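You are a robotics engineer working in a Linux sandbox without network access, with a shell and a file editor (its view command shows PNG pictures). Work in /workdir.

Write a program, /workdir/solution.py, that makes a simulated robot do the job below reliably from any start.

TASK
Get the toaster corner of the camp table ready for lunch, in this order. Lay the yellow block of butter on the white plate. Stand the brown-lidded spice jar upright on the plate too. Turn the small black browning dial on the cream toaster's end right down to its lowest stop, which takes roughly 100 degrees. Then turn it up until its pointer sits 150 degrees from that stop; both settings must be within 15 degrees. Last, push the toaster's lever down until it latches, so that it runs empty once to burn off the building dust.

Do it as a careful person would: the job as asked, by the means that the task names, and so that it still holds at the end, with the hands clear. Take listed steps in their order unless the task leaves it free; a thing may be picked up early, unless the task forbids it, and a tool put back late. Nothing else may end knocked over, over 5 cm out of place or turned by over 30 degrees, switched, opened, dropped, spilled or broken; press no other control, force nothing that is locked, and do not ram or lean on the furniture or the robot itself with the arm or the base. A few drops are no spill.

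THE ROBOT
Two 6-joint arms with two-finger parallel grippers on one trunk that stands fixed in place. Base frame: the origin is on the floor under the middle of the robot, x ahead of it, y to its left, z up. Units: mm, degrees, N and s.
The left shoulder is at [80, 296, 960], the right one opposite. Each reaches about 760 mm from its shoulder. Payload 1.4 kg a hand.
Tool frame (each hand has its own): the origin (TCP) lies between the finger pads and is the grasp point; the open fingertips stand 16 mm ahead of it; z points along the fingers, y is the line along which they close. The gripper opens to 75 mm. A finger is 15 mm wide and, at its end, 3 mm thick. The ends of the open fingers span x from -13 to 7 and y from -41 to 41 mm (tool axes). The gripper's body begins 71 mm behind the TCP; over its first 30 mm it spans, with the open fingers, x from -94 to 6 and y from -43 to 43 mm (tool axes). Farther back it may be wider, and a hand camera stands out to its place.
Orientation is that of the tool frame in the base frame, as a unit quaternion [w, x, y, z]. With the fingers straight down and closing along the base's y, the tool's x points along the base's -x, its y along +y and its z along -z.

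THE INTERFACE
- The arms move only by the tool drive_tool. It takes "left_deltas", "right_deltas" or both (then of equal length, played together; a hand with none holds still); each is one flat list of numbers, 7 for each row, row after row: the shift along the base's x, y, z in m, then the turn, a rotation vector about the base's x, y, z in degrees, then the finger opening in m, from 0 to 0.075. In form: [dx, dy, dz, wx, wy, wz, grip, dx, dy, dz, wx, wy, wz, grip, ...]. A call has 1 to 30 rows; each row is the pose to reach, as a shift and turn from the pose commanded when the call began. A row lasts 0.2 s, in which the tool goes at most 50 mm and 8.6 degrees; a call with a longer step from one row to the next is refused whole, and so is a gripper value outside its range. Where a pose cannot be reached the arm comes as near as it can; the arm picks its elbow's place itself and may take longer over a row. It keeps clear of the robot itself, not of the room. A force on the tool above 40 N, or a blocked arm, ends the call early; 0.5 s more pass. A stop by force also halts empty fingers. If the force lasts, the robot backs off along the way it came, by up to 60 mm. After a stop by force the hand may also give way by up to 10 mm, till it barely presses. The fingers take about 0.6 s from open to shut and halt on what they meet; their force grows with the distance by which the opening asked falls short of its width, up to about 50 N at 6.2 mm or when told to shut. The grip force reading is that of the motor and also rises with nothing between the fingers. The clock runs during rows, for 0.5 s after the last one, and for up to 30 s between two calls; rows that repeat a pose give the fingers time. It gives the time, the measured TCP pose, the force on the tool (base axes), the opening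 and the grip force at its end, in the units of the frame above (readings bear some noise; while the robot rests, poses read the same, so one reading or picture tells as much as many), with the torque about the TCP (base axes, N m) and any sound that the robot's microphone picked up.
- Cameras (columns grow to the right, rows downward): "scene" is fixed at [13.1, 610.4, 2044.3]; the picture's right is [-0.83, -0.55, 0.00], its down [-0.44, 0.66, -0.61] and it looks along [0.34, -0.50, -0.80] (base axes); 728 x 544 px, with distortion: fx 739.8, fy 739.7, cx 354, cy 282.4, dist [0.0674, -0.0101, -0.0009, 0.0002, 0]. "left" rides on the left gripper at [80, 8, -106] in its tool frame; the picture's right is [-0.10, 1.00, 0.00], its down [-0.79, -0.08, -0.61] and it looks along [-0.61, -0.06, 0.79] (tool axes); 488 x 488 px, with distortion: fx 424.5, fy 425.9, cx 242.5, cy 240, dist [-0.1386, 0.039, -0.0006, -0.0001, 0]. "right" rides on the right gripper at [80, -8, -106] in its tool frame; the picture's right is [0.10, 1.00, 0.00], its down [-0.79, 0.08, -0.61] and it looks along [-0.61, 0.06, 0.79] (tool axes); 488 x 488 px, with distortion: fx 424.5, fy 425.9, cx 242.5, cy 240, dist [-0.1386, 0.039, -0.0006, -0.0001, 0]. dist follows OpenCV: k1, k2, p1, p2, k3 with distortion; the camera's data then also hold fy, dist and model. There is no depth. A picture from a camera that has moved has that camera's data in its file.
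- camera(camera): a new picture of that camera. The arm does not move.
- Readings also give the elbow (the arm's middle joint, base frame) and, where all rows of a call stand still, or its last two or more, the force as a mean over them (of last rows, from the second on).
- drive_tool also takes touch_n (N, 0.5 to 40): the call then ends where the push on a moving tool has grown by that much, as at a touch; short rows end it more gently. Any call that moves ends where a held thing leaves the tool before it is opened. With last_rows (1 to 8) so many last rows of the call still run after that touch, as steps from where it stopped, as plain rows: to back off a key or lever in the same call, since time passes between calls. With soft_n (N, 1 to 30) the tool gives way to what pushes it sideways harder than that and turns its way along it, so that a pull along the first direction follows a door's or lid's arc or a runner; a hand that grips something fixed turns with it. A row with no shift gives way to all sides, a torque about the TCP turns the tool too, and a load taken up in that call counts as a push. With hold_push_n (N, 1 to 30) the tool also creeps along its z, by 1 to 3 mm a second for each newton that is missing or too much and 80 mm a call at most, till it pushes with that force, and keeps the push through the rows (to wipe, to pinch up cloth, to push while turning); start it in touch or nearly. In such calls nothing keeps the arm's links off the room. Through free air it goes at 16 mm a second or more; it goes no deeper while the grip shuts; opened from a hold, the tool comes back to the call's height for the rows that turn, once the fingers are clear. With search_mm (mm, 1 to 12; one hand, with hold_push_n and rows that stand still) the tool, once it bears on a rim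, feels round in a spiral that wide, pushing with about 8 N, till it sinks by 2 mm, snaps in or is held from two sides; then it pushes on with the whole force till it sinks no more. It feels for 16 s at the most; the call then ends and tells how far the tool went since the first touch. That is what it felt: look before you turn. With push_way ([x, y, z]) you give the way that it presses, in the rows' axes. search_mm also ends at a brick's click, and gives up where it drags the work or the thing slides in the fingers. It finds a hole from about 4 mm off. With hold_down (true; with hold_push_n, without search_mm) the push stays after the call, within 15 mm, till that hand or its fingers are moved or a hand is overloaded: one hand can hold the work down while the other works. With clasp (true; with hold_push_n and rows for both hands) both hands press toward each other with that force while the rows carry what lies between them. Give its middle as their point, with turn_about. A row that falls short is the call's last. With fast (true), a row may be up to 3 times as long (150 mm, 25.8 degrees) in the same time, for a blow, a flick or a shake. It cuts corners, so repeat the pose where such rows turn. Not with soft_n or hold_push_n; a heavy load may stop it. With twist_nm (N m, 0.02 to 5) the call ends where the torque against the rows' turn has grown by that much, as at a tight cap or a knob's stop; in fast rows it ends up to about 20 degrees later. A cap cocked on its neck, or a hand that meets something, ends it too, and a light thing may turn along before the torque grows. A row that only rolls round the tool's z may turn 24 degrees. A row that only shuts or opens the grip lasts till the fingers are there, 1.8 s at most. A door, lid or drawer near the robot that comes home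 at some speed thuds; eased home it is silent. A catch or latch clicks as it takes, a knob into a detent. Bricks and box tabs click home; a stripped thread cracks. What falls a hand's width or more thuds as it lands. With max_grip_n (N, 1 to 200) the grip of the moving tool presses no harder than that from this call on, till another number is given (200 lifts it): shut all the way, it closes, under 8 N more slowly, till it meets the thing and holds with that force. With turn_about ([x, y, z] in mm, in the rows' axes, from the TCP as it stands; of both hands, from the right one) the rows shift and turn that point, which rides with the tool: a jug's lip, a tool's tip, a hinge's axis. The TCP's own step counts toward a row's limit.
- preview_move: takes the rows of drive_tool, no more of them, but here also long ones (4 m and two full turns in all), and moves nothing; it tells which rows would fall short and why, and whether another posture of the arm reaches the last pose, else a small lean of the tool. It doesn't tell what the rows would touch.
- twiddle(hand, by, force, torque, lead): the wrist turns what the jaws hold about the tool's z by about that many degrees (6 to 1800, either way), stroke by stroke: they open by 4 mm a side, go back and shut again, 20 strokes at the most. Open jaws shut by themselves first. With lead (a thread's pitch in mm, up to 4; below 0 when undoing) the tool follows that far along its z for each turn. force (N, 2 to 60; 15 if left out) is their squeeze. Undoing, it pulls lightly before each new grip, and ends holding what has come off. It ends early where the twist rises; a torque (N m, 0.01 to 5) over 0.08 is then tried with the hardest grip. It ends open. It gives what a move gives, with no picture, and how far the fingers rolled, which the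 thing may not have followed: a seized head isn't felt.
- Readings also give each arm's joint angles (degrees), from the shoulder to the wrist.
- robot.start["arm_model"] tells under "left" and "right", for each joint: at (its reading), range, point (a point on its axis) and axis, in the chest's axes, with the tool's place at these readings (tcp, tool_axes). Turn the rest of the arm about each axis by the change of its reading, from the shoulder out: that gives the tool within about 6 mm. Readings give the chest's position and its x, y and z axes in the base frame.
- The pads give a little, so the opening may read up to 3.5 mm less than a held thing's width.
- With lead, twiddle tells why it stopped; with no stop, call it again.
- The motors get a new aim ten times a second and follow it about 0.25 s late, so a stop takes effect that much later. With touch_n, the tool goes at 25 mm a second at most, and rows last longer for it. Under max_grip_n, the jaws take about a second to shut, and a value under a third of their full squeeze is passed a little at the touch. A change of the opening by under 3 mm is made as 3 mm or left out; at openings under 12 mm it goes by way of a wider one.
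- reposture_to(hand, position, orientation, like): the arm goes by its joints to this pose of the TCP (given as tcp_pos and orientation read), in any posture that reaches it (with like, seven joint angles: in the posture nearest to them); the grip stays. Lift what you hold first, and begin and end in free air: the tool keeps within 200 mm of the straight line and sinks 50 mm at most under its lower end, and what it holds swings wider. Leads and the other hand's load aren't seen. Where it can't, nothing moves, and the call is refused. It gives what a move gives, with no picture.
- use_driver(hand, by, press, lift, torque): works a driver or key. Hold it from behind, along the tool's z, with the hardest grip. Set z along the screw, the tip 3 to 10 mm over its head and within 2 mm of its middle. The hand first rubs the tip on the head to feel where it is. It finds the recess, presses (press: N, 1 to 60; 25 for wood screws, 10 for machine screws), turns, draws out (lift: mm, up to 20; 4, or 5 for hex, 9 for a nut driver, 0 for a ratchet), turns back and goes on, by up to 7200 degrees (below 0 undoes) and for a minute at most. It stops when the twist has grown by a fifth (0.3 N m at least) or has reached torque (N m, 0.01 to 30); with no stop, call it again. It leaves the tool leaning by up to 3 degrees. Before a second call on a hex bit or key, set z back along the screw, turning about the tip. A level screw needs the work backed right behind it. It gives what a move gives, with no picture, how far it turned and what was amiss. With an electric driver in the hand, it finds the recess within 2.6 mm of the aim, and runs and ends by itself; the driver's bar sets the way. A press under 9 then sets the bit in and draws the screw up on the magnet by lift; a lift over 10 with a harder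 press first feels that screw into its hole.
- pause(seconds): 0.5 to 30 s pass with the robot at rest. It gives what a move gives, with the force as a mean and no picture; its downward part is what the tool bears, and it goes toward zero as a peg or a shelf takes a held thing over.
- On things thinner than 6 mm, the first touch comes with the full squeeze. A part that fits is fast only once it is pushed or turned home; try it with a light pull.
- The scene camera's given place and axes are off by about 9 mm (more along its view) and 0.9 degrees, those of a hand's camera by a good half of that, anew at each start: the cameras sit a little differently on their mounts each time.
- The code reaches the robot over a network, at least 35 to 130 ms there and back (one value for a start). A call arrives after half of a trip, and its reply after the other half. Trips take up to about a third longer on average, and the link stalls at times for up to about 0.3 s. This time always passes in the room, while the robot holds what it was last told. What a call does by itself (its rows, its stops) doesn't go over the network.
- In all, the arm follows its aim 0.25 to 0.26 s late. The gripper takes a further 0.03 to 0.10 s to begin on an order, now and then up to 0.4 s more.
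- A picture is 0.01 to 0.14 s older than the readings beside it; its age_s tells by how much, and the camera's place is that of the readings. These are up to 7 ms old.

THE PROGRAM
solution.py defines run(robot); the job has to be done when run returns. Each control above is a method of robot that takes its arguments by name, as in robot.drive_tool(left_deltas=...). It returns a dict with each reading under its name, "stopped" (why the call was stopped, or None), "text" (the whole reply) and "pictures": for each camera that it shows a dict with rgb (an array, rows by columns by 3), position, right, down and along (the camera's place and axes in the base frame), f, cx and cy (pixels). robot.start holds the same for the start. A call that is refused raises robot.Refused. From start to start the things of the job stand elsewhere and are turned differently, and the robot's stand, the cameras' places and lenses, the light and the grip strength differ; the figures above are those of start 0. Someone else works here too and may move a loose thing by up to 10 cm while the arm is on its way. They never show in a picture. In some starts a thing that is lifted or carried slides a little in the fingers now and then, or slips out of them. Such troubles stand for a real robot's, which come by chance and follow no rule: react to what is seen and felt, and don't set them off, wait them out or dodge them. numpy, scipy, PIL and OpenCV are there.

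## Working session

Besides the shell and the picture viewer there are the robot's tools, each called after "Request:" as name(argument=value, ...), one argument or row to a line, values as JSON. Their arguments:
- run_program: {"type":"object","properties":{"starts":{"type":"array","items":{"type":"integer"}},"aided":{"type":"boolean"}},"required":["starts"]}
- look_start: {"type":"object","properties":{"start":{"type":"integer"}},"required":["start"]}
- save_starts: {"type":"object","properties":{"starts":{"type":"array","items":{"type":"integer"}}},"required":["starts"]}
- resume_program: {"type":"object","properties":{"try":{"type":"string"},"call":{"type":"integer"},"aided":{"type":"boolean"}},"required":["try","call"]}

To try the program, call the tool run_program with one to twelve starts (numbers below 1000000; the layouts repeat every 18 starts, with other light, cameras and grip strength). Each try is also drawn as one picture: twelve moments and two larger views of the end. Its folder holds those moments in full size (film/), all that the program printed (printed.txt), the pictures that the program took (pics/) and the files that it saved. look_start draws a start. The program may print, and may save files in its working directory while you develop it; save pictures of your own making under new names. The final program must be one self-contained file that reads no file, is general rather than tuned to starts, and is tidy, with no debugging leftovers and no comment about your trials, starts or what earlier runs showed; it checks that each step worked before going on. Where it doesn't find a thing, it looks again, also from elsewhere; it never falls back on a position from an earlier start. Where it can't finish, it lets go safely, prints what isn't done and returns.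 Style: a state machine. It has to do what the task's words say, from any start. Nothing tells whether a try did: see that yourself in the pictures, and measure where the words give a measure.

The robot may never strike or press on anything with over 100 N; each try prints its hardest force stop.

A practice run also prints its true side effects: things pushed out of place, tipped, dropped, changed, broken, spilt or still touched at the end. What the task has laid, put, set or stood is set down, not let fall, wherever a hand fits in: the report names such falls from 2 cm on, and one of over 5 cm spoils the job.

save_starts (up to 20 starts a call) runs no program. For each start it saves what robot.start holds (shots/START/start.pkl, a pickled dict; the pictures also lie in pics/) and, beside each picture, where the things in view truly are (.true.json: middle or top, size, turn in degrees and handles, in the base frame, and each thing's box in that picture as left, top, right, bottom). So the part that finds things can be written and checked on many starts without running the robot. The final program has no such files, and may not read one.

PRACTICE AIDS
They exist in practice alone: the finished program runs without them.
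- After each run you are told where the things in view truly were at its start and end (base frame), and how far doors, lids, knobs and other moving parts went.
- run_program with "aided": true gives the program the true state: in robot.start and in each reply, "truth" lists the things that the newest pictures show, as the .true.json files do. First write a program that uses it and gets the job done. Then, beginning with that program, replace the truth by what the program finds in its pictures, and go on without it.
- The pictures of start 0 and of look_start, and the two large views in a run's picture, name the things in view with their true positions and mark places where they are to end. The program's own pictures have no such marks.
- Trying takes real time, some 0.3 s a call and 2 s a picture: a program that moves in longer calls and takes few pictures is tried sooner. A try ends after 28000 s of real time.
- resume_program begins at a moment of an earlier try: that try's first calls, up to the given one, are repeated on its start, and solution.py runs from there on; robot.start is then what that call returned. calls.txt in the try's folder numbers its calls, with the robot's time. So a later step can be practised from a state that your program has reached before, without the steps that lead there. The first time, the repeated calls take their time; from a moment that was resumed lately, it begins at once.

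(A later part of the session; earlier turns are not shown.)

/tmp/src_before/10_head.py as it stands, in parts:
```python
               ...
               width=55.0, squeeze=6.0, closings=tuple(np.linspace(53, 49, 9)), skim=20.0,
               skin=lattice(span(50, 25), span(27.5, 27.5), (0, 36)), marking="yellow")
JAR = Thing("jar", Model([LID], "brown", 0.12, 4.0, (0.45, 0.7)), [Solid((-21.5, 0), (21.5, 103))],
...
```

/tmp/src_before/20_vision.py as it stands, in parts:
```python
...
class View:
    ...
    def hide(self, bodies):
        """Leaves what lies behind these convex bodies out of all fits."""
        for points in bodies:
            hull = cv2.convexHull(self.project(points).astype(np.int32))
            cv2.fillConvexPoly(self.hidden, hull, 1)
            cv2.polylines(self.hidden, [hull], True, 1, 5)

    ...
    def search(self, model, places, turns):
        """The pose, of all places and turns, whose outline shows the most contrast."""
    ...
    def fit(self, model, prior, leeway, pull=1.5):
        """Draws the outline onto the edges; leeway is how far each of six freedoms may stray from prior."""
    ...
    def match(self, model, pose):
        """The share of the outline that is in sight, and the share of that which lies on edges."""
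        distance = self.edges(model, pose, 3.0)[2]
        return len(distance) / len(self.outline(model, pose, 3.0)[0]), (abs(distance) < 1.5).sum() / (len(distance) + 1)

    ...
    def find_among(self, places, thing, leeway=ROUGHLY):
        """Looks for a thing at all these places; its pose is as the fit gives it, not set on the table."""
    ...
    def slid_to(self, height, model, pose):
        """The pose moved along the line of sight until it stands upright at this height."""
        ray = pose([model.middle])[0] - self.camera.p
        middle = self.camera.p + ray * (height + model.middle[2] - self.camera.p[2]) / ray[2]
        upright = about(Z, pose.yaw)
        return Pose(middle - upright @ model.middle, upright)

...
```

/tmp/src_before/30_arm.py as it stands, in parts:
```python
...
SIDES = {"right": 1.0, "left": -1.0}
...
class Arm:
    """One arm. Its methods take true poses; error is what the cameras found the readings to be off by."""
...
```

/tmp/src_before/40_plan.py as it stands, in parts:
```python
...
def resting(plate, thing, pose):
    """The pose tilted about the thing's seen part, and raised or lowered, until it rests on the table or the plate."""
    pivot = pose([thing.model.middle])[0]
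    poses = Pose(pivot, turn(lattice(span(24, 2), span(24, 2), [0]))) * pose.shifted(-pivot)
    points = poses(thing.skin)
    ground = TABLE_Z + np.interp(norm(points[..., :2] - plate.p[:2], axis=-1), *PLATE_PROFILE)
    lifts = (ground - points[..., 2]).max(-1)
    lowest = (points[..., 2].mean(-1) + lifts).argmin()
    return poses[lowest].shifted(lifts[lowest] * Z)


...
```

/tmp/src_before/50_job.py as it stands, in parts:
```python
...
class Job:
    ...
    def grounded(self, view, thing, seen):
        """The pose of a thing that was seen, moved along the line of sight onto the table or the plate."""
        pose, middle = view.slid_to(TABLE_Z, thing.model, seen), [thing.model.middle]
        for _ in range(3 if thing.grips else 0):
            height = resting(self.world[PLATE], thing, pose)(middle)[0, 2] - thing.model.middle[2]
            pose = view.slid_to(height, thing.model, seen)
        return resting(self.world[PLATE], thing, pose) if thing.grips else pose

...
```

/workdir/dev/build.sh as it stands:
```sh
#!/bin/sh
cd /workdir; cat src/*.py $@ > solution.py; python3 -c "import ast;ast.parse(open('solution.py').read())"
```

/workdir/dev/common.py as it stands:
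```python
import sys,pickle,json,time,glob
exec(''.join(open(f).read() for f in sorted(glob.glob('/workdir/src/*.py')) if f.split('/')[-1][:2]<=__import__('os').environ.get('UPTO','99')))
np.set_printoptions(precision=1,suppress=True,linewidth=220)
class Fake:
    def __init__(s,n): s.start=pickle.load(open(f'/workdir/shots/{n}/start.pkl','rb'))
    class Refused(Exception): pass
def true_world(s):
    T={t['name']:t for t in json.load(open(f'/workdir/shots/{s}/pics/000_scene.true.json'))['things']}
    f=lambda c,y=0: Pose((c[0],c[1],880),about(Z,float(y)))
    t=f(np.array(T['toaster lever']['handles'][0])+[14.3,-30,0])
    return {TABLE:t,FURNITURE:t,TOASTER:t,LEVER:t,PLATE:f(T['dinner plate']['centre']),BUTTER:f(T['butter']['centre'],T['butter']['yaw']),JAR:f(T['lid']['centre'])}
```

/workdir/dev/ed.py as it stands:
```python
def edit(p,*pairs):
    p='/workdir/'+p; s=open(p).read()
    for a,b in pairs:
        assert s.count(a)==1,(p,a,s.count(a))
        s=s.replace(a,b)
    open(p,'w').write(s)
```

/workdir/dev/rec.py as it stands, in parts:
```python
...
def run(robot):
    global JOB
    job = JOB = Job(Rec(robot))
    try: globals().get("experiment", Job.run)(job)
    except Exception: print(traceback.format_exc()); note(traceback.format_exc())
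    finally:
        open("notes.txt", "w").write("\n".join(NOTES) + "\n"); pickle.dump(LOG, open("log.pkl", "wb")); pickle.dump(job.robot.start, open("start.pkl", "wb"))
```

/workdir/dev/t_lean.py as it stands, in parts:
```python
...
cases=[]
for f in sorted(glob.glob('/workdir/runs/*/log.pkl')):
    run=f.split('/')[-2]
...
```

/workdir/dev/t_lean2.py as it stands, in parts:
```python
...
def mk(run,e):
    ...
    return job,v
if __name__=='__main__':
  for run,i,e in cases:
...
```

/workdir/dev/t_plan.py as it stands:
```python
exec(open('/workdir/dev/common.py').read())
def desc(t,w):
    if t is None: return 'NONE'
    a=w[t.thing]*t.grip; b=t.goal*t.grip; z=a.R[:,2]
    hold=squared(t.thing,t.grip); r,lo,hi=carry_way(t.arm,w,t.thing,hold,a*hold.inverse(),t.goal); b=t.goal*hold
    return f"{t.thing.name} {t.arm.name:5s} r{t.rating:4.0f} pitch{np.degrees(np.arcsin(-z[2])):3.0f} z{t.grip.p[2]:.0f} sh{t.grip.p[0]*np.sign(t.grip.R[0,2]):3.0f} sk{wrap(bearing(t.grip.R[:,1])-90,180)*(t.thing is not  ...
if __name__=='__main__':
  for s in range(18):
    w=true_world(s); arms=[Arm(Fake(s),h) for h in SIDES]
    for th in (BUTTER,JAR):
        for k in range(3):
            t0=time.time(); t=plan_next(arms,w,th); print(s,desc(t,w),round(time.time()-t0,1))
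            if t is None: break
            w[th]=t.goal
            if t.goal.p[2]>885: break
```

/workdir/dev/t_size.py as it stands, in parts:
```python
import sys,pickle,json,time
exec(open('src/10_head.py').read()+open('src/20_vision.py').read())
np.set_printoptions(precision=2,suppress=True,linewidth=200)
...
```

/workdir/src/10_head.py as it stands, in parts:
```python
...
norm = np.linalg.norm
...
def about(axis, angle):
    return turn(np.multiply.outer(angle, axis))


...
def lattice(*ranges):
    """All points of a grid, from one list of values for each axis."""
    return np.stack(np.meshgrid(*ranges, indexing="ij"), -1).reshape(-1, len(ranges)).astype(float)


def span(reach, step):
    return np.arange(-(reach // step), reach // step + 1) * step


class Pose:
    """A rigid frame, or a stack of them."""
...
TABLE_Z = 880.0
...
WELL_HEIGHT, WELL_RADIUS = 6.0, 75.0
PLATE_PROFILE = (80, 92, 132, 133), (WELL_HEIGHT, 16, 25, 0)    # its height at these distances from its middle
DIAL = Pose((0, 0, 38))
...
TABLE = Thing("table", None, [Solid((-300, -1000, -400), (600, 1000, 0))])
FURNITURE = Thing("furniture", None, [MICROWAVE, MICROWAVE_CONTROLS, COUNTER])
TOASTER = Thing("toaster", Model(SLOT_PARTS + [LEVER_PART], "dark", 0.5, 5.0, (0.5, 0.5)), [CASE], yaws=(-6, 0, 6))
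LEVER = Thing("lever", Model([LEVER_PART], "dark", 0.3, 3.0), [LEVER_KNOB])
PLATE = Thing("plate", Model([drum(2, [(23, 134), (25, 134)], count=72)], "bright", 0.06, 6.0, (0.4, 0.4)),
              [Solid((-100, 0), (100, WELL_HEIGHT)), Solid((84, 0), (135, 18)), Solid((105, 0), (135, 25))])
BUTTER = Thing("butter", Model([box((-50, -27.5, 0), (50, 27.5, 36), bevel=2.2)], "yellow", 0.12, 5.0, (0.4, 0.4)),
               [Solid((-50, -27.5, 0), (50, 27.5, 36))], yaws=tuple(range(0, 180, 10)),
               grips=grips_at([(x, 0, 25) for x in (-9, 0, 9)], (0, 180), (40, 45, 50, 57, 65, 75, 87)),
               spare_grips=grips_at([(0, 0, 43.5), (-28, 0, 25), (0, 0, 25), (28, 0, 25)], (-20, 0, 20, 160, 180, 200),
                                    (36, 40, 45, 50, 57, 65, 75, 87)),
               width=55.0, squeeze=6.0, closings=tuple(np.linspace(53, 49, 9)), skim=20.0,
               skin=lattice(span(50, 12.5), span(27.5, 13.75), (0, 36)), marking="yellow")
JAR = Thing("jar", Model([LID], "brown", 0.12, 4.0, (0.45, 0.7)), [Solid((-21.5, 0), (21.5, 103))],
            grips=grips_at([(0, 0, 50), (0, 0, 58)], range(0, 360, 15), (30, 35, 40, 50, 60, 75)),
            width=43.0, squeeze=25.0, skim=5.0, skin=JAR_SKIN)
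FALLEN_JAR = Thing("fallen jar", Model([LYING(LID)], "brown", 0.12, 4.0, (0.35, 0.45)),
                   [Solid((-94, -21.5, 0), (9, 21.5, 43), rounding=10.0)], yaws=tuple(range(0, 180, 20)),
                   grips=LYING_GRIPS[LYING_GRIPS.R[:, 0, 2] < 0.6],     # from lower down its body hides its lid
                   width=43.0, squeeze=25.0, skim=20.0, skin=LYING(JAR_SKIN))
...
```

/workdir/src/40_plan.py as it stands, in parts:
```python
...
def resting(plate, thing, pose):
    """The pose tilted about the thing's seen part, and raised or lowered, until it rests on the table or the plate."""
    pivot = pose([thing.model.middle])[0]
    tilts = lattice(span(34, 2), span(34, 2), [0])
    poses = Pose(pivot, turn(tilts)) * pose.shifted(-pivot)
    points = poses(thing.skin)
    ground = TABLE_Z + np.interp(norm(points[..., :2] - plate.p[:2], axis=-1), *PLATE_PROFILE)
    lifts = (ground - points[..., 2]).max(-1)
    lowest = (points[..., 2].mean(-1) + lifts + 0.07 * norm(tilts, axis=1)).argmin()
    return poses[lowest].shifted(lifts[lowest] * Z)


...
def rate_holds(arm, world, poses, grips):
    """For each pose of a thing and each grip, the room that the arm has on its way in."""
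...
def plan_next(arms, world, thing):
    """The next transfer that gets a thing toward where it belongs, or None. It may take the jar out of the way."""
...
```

```bash
cd /workdir; cat > dev/t_lean3.py <<'E'
exec(open('/workdir/dev/t_lean2.py').read().split("if __name__")[0])
import os
from multiprocessing import Pool
def one(f):
    run=f.split('/')[-2]; out=[]
    L=pickle.load(open(f,'rb')); N=open(f.replace('log.pkl','notes.txt')).read().split('\n')
    idx=[int(l[1:l.index(']')]) for l in N if '== SURVEY' in l]
    for i in idx:
        if i>=len(L) or L[i]['call']!='camera': continue
        try: job,v=mk(run,L[i])
        except Exception as ex: continue
        if v.grazing: continue
        j=v.find_among(job.places,JAR)
        if j is not None: v.hide([job.grounded(v,JAR,j)(JAR.skin)])
        seen=v.find_among(job.places,BUTTER)
        if seen is None: continue
        f=v.fit(BUTTER.model,seen,(20,20,5,15,15,10))
        g=v.slid_to(TABLE_Z,BUTTER.model,seen)
        r=norm(g(BUTTER.skin)[:,:2]-job.world[PLATE].p[:2],axis=1)
        out.append((run,i,v.match(BUTTER.model,seen)[1],v.match(BUTTER.model,f)[1],np.degrees(np.arccos(min(f.R[2,2],1))),r.min(),r.max(),np.degrees(np.arccos(min(job.grounded(v,BUTTER,seen).R[2,2],1)))))
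    return out
fs=[f for f in sorted(glob.glob('/workdir/runs/*/log.pkl')) if int(f.split('/')[-2][:3])>=30]
with Pool(os.cpu_count()) as p: R=sum(p.map(one,fs),[])
print(len(R))
for r in sorted(R,key=lambda r:r[2]-r[3])[:25]: print(r[0],r[1],np.round(r[2:],2).tolist())
print('rest tilt>0')
for r in R:
    if r[-1]>0.5: print(r[0],r[1],np.round(r[2:],2).tolist())
print('near rim')
for r in R:
    if 100<r[5]<150: print(r[0],r[1],np.round(r[2:],2).tolist())
E
nproc; time python3 dev/t_lean3.py
```

```text
2
231
047_start1013 66 [0.64, 0.92, 26.44, 137.29, 211.4, 0.0]
037_start1010 265 [0.52, 0.7, 14.44, 4.2, 73.64, 0.0]
037_start1004 166 [0.81, 0.97, 8.15, 12.1, 84.41, 0.0]
047_start1014 306 [0.8, 0.95, 11.23, 5.35, 111.56, 7.21]
047_start1014 122 [0.83, 0.95, 11.96, 5.12, 110.77, 7.21]
047_start1014 145 [0.84, 0.97, 11.25, 5.45, 111.46, 7.21]
047_start1014 184 [0.84, 0.97, 11.29, 5.33, 111.57, 7.21]
047_start1014 246 [0.84, 0.97, 12.1, 5.44, 111.52, 7.21]
031_start31 22 [0.78, 0.9, 4.31, 218.49, 330.55, 0.0]
037_start1003 15 [0.84, 0.95, 5.81, 173.84, 280.12, 0.0]
047_start1014 276 [0.8, 0.91, 12.39, 5.4, 111.52, 7.21]
031_start31 13 [0.81, 0.9, 4.99, 174.55, 280.91, 0.0]
031_start32 47 [0.87, 0.96, 3.81, 4.56, 76.74, 0.0]
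047_start1014 214 [0.84, 0.93, 10.99, 5.26, 111.51, 7.21]
037_start1010 133 [0.87, 0.96, 10.89, 36.92, 130.8, 8.94]
043_start1011 77 [0.82, 0.9, 3.56, 6.63, 77.76, 0.0]
031_start39 15 [0.84, 0.92, 5.01, 154.04, 260.9, 0.0]
047_start1014 90 [0.81, 0.9, 14.09, 5.05, 111.02, 7.21]
031_start32 77 [0.86, 0.93, 3.72, 4.33, 76.47, 0.0]
047_start1016 65 [0.88, 0.96, 8.35, 8.84, 117.02, 10.2]
031_start32 149 [0.89, 0.96, 4.06, 4.65, 76.74, 0.0]
037_start1004 16 [0.87, 0.93, 5.44, 188.24, 276.51, 0.0]
036_start32 15 [0.87, 0.93, 4.28, 4.34, 76.47, 0.0]
037_start1007 15 [0.92, 0.98, 4.78, 176.52, 277.45, 0.0]
043_start1010 109 [0.72, 0.77, 6.98, 4.74, 69.48, 0.0]
rest tilt>0
031_start41 91 [0.95, 0.94, 2.63, 6.08, 80.06, 2.0]
031_start41 123 [0.96, 0.95, 2.95, 6.14, 80.17, 2.0]
031_start41 183 [0.96, 0.96, 0.88, 6.11, 80.14, 2.0]
037_start1009 77 [0.96, 0.98, 3.83, 9.99, 83.2, 2.0]
037_start1009 110 [0.95, 0.95, 3.9, 9.42, 82.86, 2.83]
037_start1009 187 [0.97, 0.95, 3.07, 9.25, 82.54, 2.83]
037_start1010 133 [0.87, 0.96, 10.89, 36.92, 130.8, 8.94]
043_start1009 79 [0.96, 0.96, 2.0, 12.21, 86.15, 2.83]
043_start1009 111 [0.87, 0.92, 1.94, 11.78, 85.37, 2.83]
043_start1009 188 [0.95, 0.97, 2.21, 11.44, 85.14, 2.83]
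047_start1013 49 [0.55, 0.58, 14.07, 132.85, 209.1, 8.49]
047_start1014 90 [0.81, 0.9, 14.09, 5.05, 111.02, 7.21]
047_start1014 122 [0.83, 0.95, 11.96, 5.12, 110.77, 7.21]
047_start1014 145 [0.84, 0.97, 11.25, 5.45, 111.46, 7.21]
047_start1014 184 [0.84, 0.97, 11.29, 5.33, 111.57, 7.21]
047_start1014 214 [0.84, 0.93, 10.99, 5.26, 111.51, 7.21]
047_start1014 246 [0.84, 0.97, 12.1, 5.44, 111.52, 7.21]
047_start1014 276 [0.8, 0.91, 12.39, 5.4, 111.52, 7.21]
047_start1014 306 [0.8, 0.95, 11.23, 5.35, 111.56, 7.21]
047_start1016 65 [0.88, 0.96, 8.35, 8.84, 117.02, 10.2]
near rim
031_start39 52 [0.86, 0.88, 4.03, 148.72, 261.51, 0.0]
031_start39 87 [0.88, 0.9, 2.58, 146.9, 259.88, 0.0]
031_start39 117 [0.9, 0.9, 3.17, 144.2, 257.96, 0.0]
037_start1006 52 [0.87, 0.9, 1.83, 143.04, 255.92, 0.0]
037_start1011 62 [0.98, 0.98, 4.05, 147.69, 260.6, 0.0]
043_start1011 45 [0.91, 0.91, 3.48, 134.29, 247.44, 0.0]
047_start1013 49 [0.55, 0.58, 14.07, 132.85, 209.1, 8.49]
047_start1013 66 [0.64, 0.92, 26.44, 137.29, 211.4, 0.0]
real	2m21.524s
user	4m3.498s
sys	0m25.325s
```

```bash
cd /workdir; python3 - <<'E'
exec(open('dev/ed.py').read())
edit('src/10_head.py',
("PLATE_PROFILE = (80, 92, 132, 133), (WELL_HEIGHT, 16, 25, 0)","PLATE_PROFILE = (80, 92, 129, 130), (WELL_HEIGHT, 16, 25, 0)"),
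("skin=lattice(span(50, 12.5), span(27.5, 13.75), (0, 36))","skin=lattice(span(50, 25), span(27.5, 27.5), (0, 36))"))
edit('src/40_plan.py',("span(34, 2), span(34, 2)","span(24, 2), span(24, 2)"))
E
python3 dev/t_lean2.py
cat > /tmp/b.py <<'E'
exec(open('/workdir/dev/t_plan.py').read().split("if __name__")[0])
st=pickle.load(open('/workdir/runs/047_start1016/start.pkl','rb'))
class F: start=st
arms=[Arm(F,h) for h in SIDES]
import re
N=open('/workdir/runs/047_start1016/notes.txt').read().split('\n')
print([l for l in N if 'locate' in l][-8:])
for a in arms:
    l=[l for l in N if 'correct '+a.name in l][-1]; a.error=np.array(re.search(r'error \[(.*?)\]',l)[1].split(),float); print(a.error)
w=true_world(1016%18); print(w[TOASTER].p,w[PLATE].p)
E
python3 /tmp/b.py
```

```text
021_start16 43 true [ -13. -170.   21.] 105.0 16 | est [ -17.4 -166.3   17.1] 99 12 [ 0.3 -2.1] match 0.66 | refit [ -17.7 -168.2   17.8] 104 15 [-0.1 -2.6] 0.94 0.01
021_start16 57 true [ -23. -165.   23.] 116.0 17 | est [ -24.4 -162.9   19.2] 105 14 [-1.4 -2.1] match 0.48 | refit [ -25.7 -161.5   18.9] 110 19 [-1.5 -2.8] 0.58 0.0
047_start1013 49 true [ -89. -139.   18.] -47.0 32 | est [ -88.1 -140.3    6. ] 133 0 [0. 0.] match 0.55 | refit [ -93.4 -146.6    2.6] 134 29 [-3.5 -3.4] 0.88 0.0
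047_start1013 66 true [ -90. -142.   17.] -45.0 29 | est [ -89.7 -143.3    6. ] 135 0 [0. 0.] match 0.64 | refit [ -94.1 -148.8    3.3] 137 27 [-3.2 -3.3] 0.92 0.01
047_start1014 90 true [-23. -39.  19.] 37.0 8 | est [-24.3 -40.3  18.8] 41 7 [0.7 1. ] match 0.81 | refit [-23.6 -37.9  20.8] 37 9 [0.2 1.6] 0.87 0.01
047_start1016 65 true [-57. -38.  22.] -163.0 10 | est [-57.8 -39.7  21.1] 12 10 [1.7 0.3] match 0.88 | refit [-57.1 -39.5  20.8] 18 12 [1.8 0.9] 0.96 0.01
047_start1016 79 true [-59. -36.  38.] -163.0 11 | est [-54.7 -25.   20.4] 12 9 [1.4 0.7] match 0.8 | refit [-54.3 -25.3  20.3] 17 8 [1.2 0.6] 0.82 0.01
['[193]   locate brown 1 (array([421.1,  10.9, 884.6]), -131.5, [1.0, 0.98])', '[197]   locate dark 3 (array([677.8,  35.7, 880.2]), 1.0, [1.0, 0.97])', '[197]   locate bright 1 (array([515.2, 240.6, 883.6]), -0.6, [1.0, 0.99])', '[197]   locate yellow 1 (array([515.7, 271.9, 885.1]), 6.8, [1.0, 0.98])', '[198]   locate brown 1 None', '[198]   locate brown 1 (array([426.3,  11.3, 880.7]), -124.2, [1.0, 0.95])', '[203]   locate brown 1 None', '[203]   locate brown 1 (array([420.9,  10.6, 884.3]), -131.6, [1.0, 0.98])']
[  9.    1.2 -16.1  -1.1   2.   -0.4]
[17.5 19.8 -1.7  3.2  3.2 -4.9]
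[666.3  20.  880. ] [510. 230. 880.]
```

```bash
cd /workdir; cat > /tmp/b.py <<'E'
exec(open('/workdir/dev/t_plan.py').read().split("if __name__")[0])
st=pickle.load(open('/workdir/runs/047_start1016/start.pkl','rb'))
class F: start=st
arms=[Arm(F,h) for h in SIDES]
arms[0].error=np.array([9,1.2,-16.1,-1.1,2,-.4]); arms[1].error=np.array([17.5,19.8,-1.7,3.2,3.2,-4.9])
t=Pose((677.8,35.7,880),about(Z,1.))
w={TABLE:t,FURNITURE:t,TOASTER:t,LEVER:t,PLATE:Pose((515.2,240.6,880)),BUTTER:Pose((514,269,886),about(Z,7.))}
w[FALLEN_JAR]=resting(w[PLATE],FALLEN_JAR,Pose((422,5,880),about(Z,-131.5)))
print(w[FALLEN_JAR].p,w[FALLEN_JAR].R)
t0=time.time(); p=plan_next(arms,w,FALLEN_JAR); print(desc(p,w),time.time()-t0)
for a in arms: print(rate_holds(a,w,w[FALLEN_JAR],FALLEN_JAR.grips))
E
python3 /tmp/b.py; cat dev/t_lying.py | head -40
```

```text
[422.   5. 880.] [[-0.7  0.7  0. ]
 [-0.7 -0.7  0. ]
 [ 0.   0.   1. ]]
fallen jar right r  22 pitch 45 z25 sh 37 sk  0 head   48-> -219 sp 144,  43 at('TABLE', array([516.1, -71. ])) way 24 low27 high1 h20 gate113 0.31728267669677734
[-181.6 -179.3 -175.2 -203.6 -203.2 -202.5 -194.5 -193.  -190.1 -172.3 -168.9 -162.6 -149.3 -144.2 -134.7   11.    13.5   16.4   19.4   19.1   18.9   21.2   21.8   20.6   19.7   19.1   18.9   19.6   21.8   20.6   19.7
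   19.1   18.9   13.    21.8   20.6   19.7   19.1   18.9   11.    13.5   16.4   19.4   19.1   18.9]
[-31.8 -22.3  -5.8 -21.8  -6.8  -9.1  -6.2 -29.3 -14.6  12.1  12.8   9.4  19.4  19.1  18.9  11.   13.5  16.4  19.4  19.1  18.9 -11.   -2.1   4.    7.8   9.7   8.2  -1.5  -9.7 -23.3 -11.7  -2.7 -15.1 -77.7 -39.2 -18.6
  -6.  -12.3 -10.9 -98.7 -87.4 -77.2 -41.2 -29.  -12.7]
exec(open('/workdir/dev/t_plan.py').read().split("if __name__")[0])
rng=np.random.default_rng(int(sys.argv[1]))
for n in range(int(sys.argv[2])):
    s=rng.integers(18); w=true_world(s); arms=[Arm(Fake(s),h) for h in SIDES]
    w[BUTTER]=Pose(w[PLATE].p+[5,27,6],about(Z,-10.)); del w[JAR]
    while True:
        P=w[TABLE]*Pose((rng.uniform(-255,-70),rng.uniform(-170,100),0),about(Z,rng.uniform(0,360)))
        if distance_to(without(w,TABLE),P(FALLEN_JAR.skin)).min()>3 and (w[TABLE].inverse()(P(FALLEN_JAR.skin)))[:,0].min()>-300: break
    w[FALLEN_JAR]=P; print(f"{s} at {P.p[:2]} rel {(P.p-w[TABLE].p)[:2]} lid toward {P.yaw:.0f} gap{distance_to(without(without(w,TABLE),FALLEN_JAR),P(FALLEN_JAR.skin)).min():.0f}")
    for k in range(3):
        t0=time.time(); t=plan_next(arms,w,FALLEN_JAR)
        if t is None: print('     NONE',round(time.time()-t0,1)); break
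        a=w[t.thing]*t.grip; b=t.goal*squared(t.thing,t.grip); up=t.goal.R[2,0]>0.9
        print(f"     {t.arm.name} r{t.rating:.0f} q {t.arm.solve(a)[0].round()} -> {t.arm.solve(b)[0].round()} to {(t.goal.p-w[TABLE].p)[:2]}",'UP' if up else f'yaw {t.goal.yaw:.0f}',round(time.time()-t0,1),flush=True)
        w[t.thing]=t.goal
        if up: break
```

```bash
cd /workdir; dev/build.sh dev/rec.py; grep -c "DROPS\|NUDGED" solution.py
```

```text
0
```

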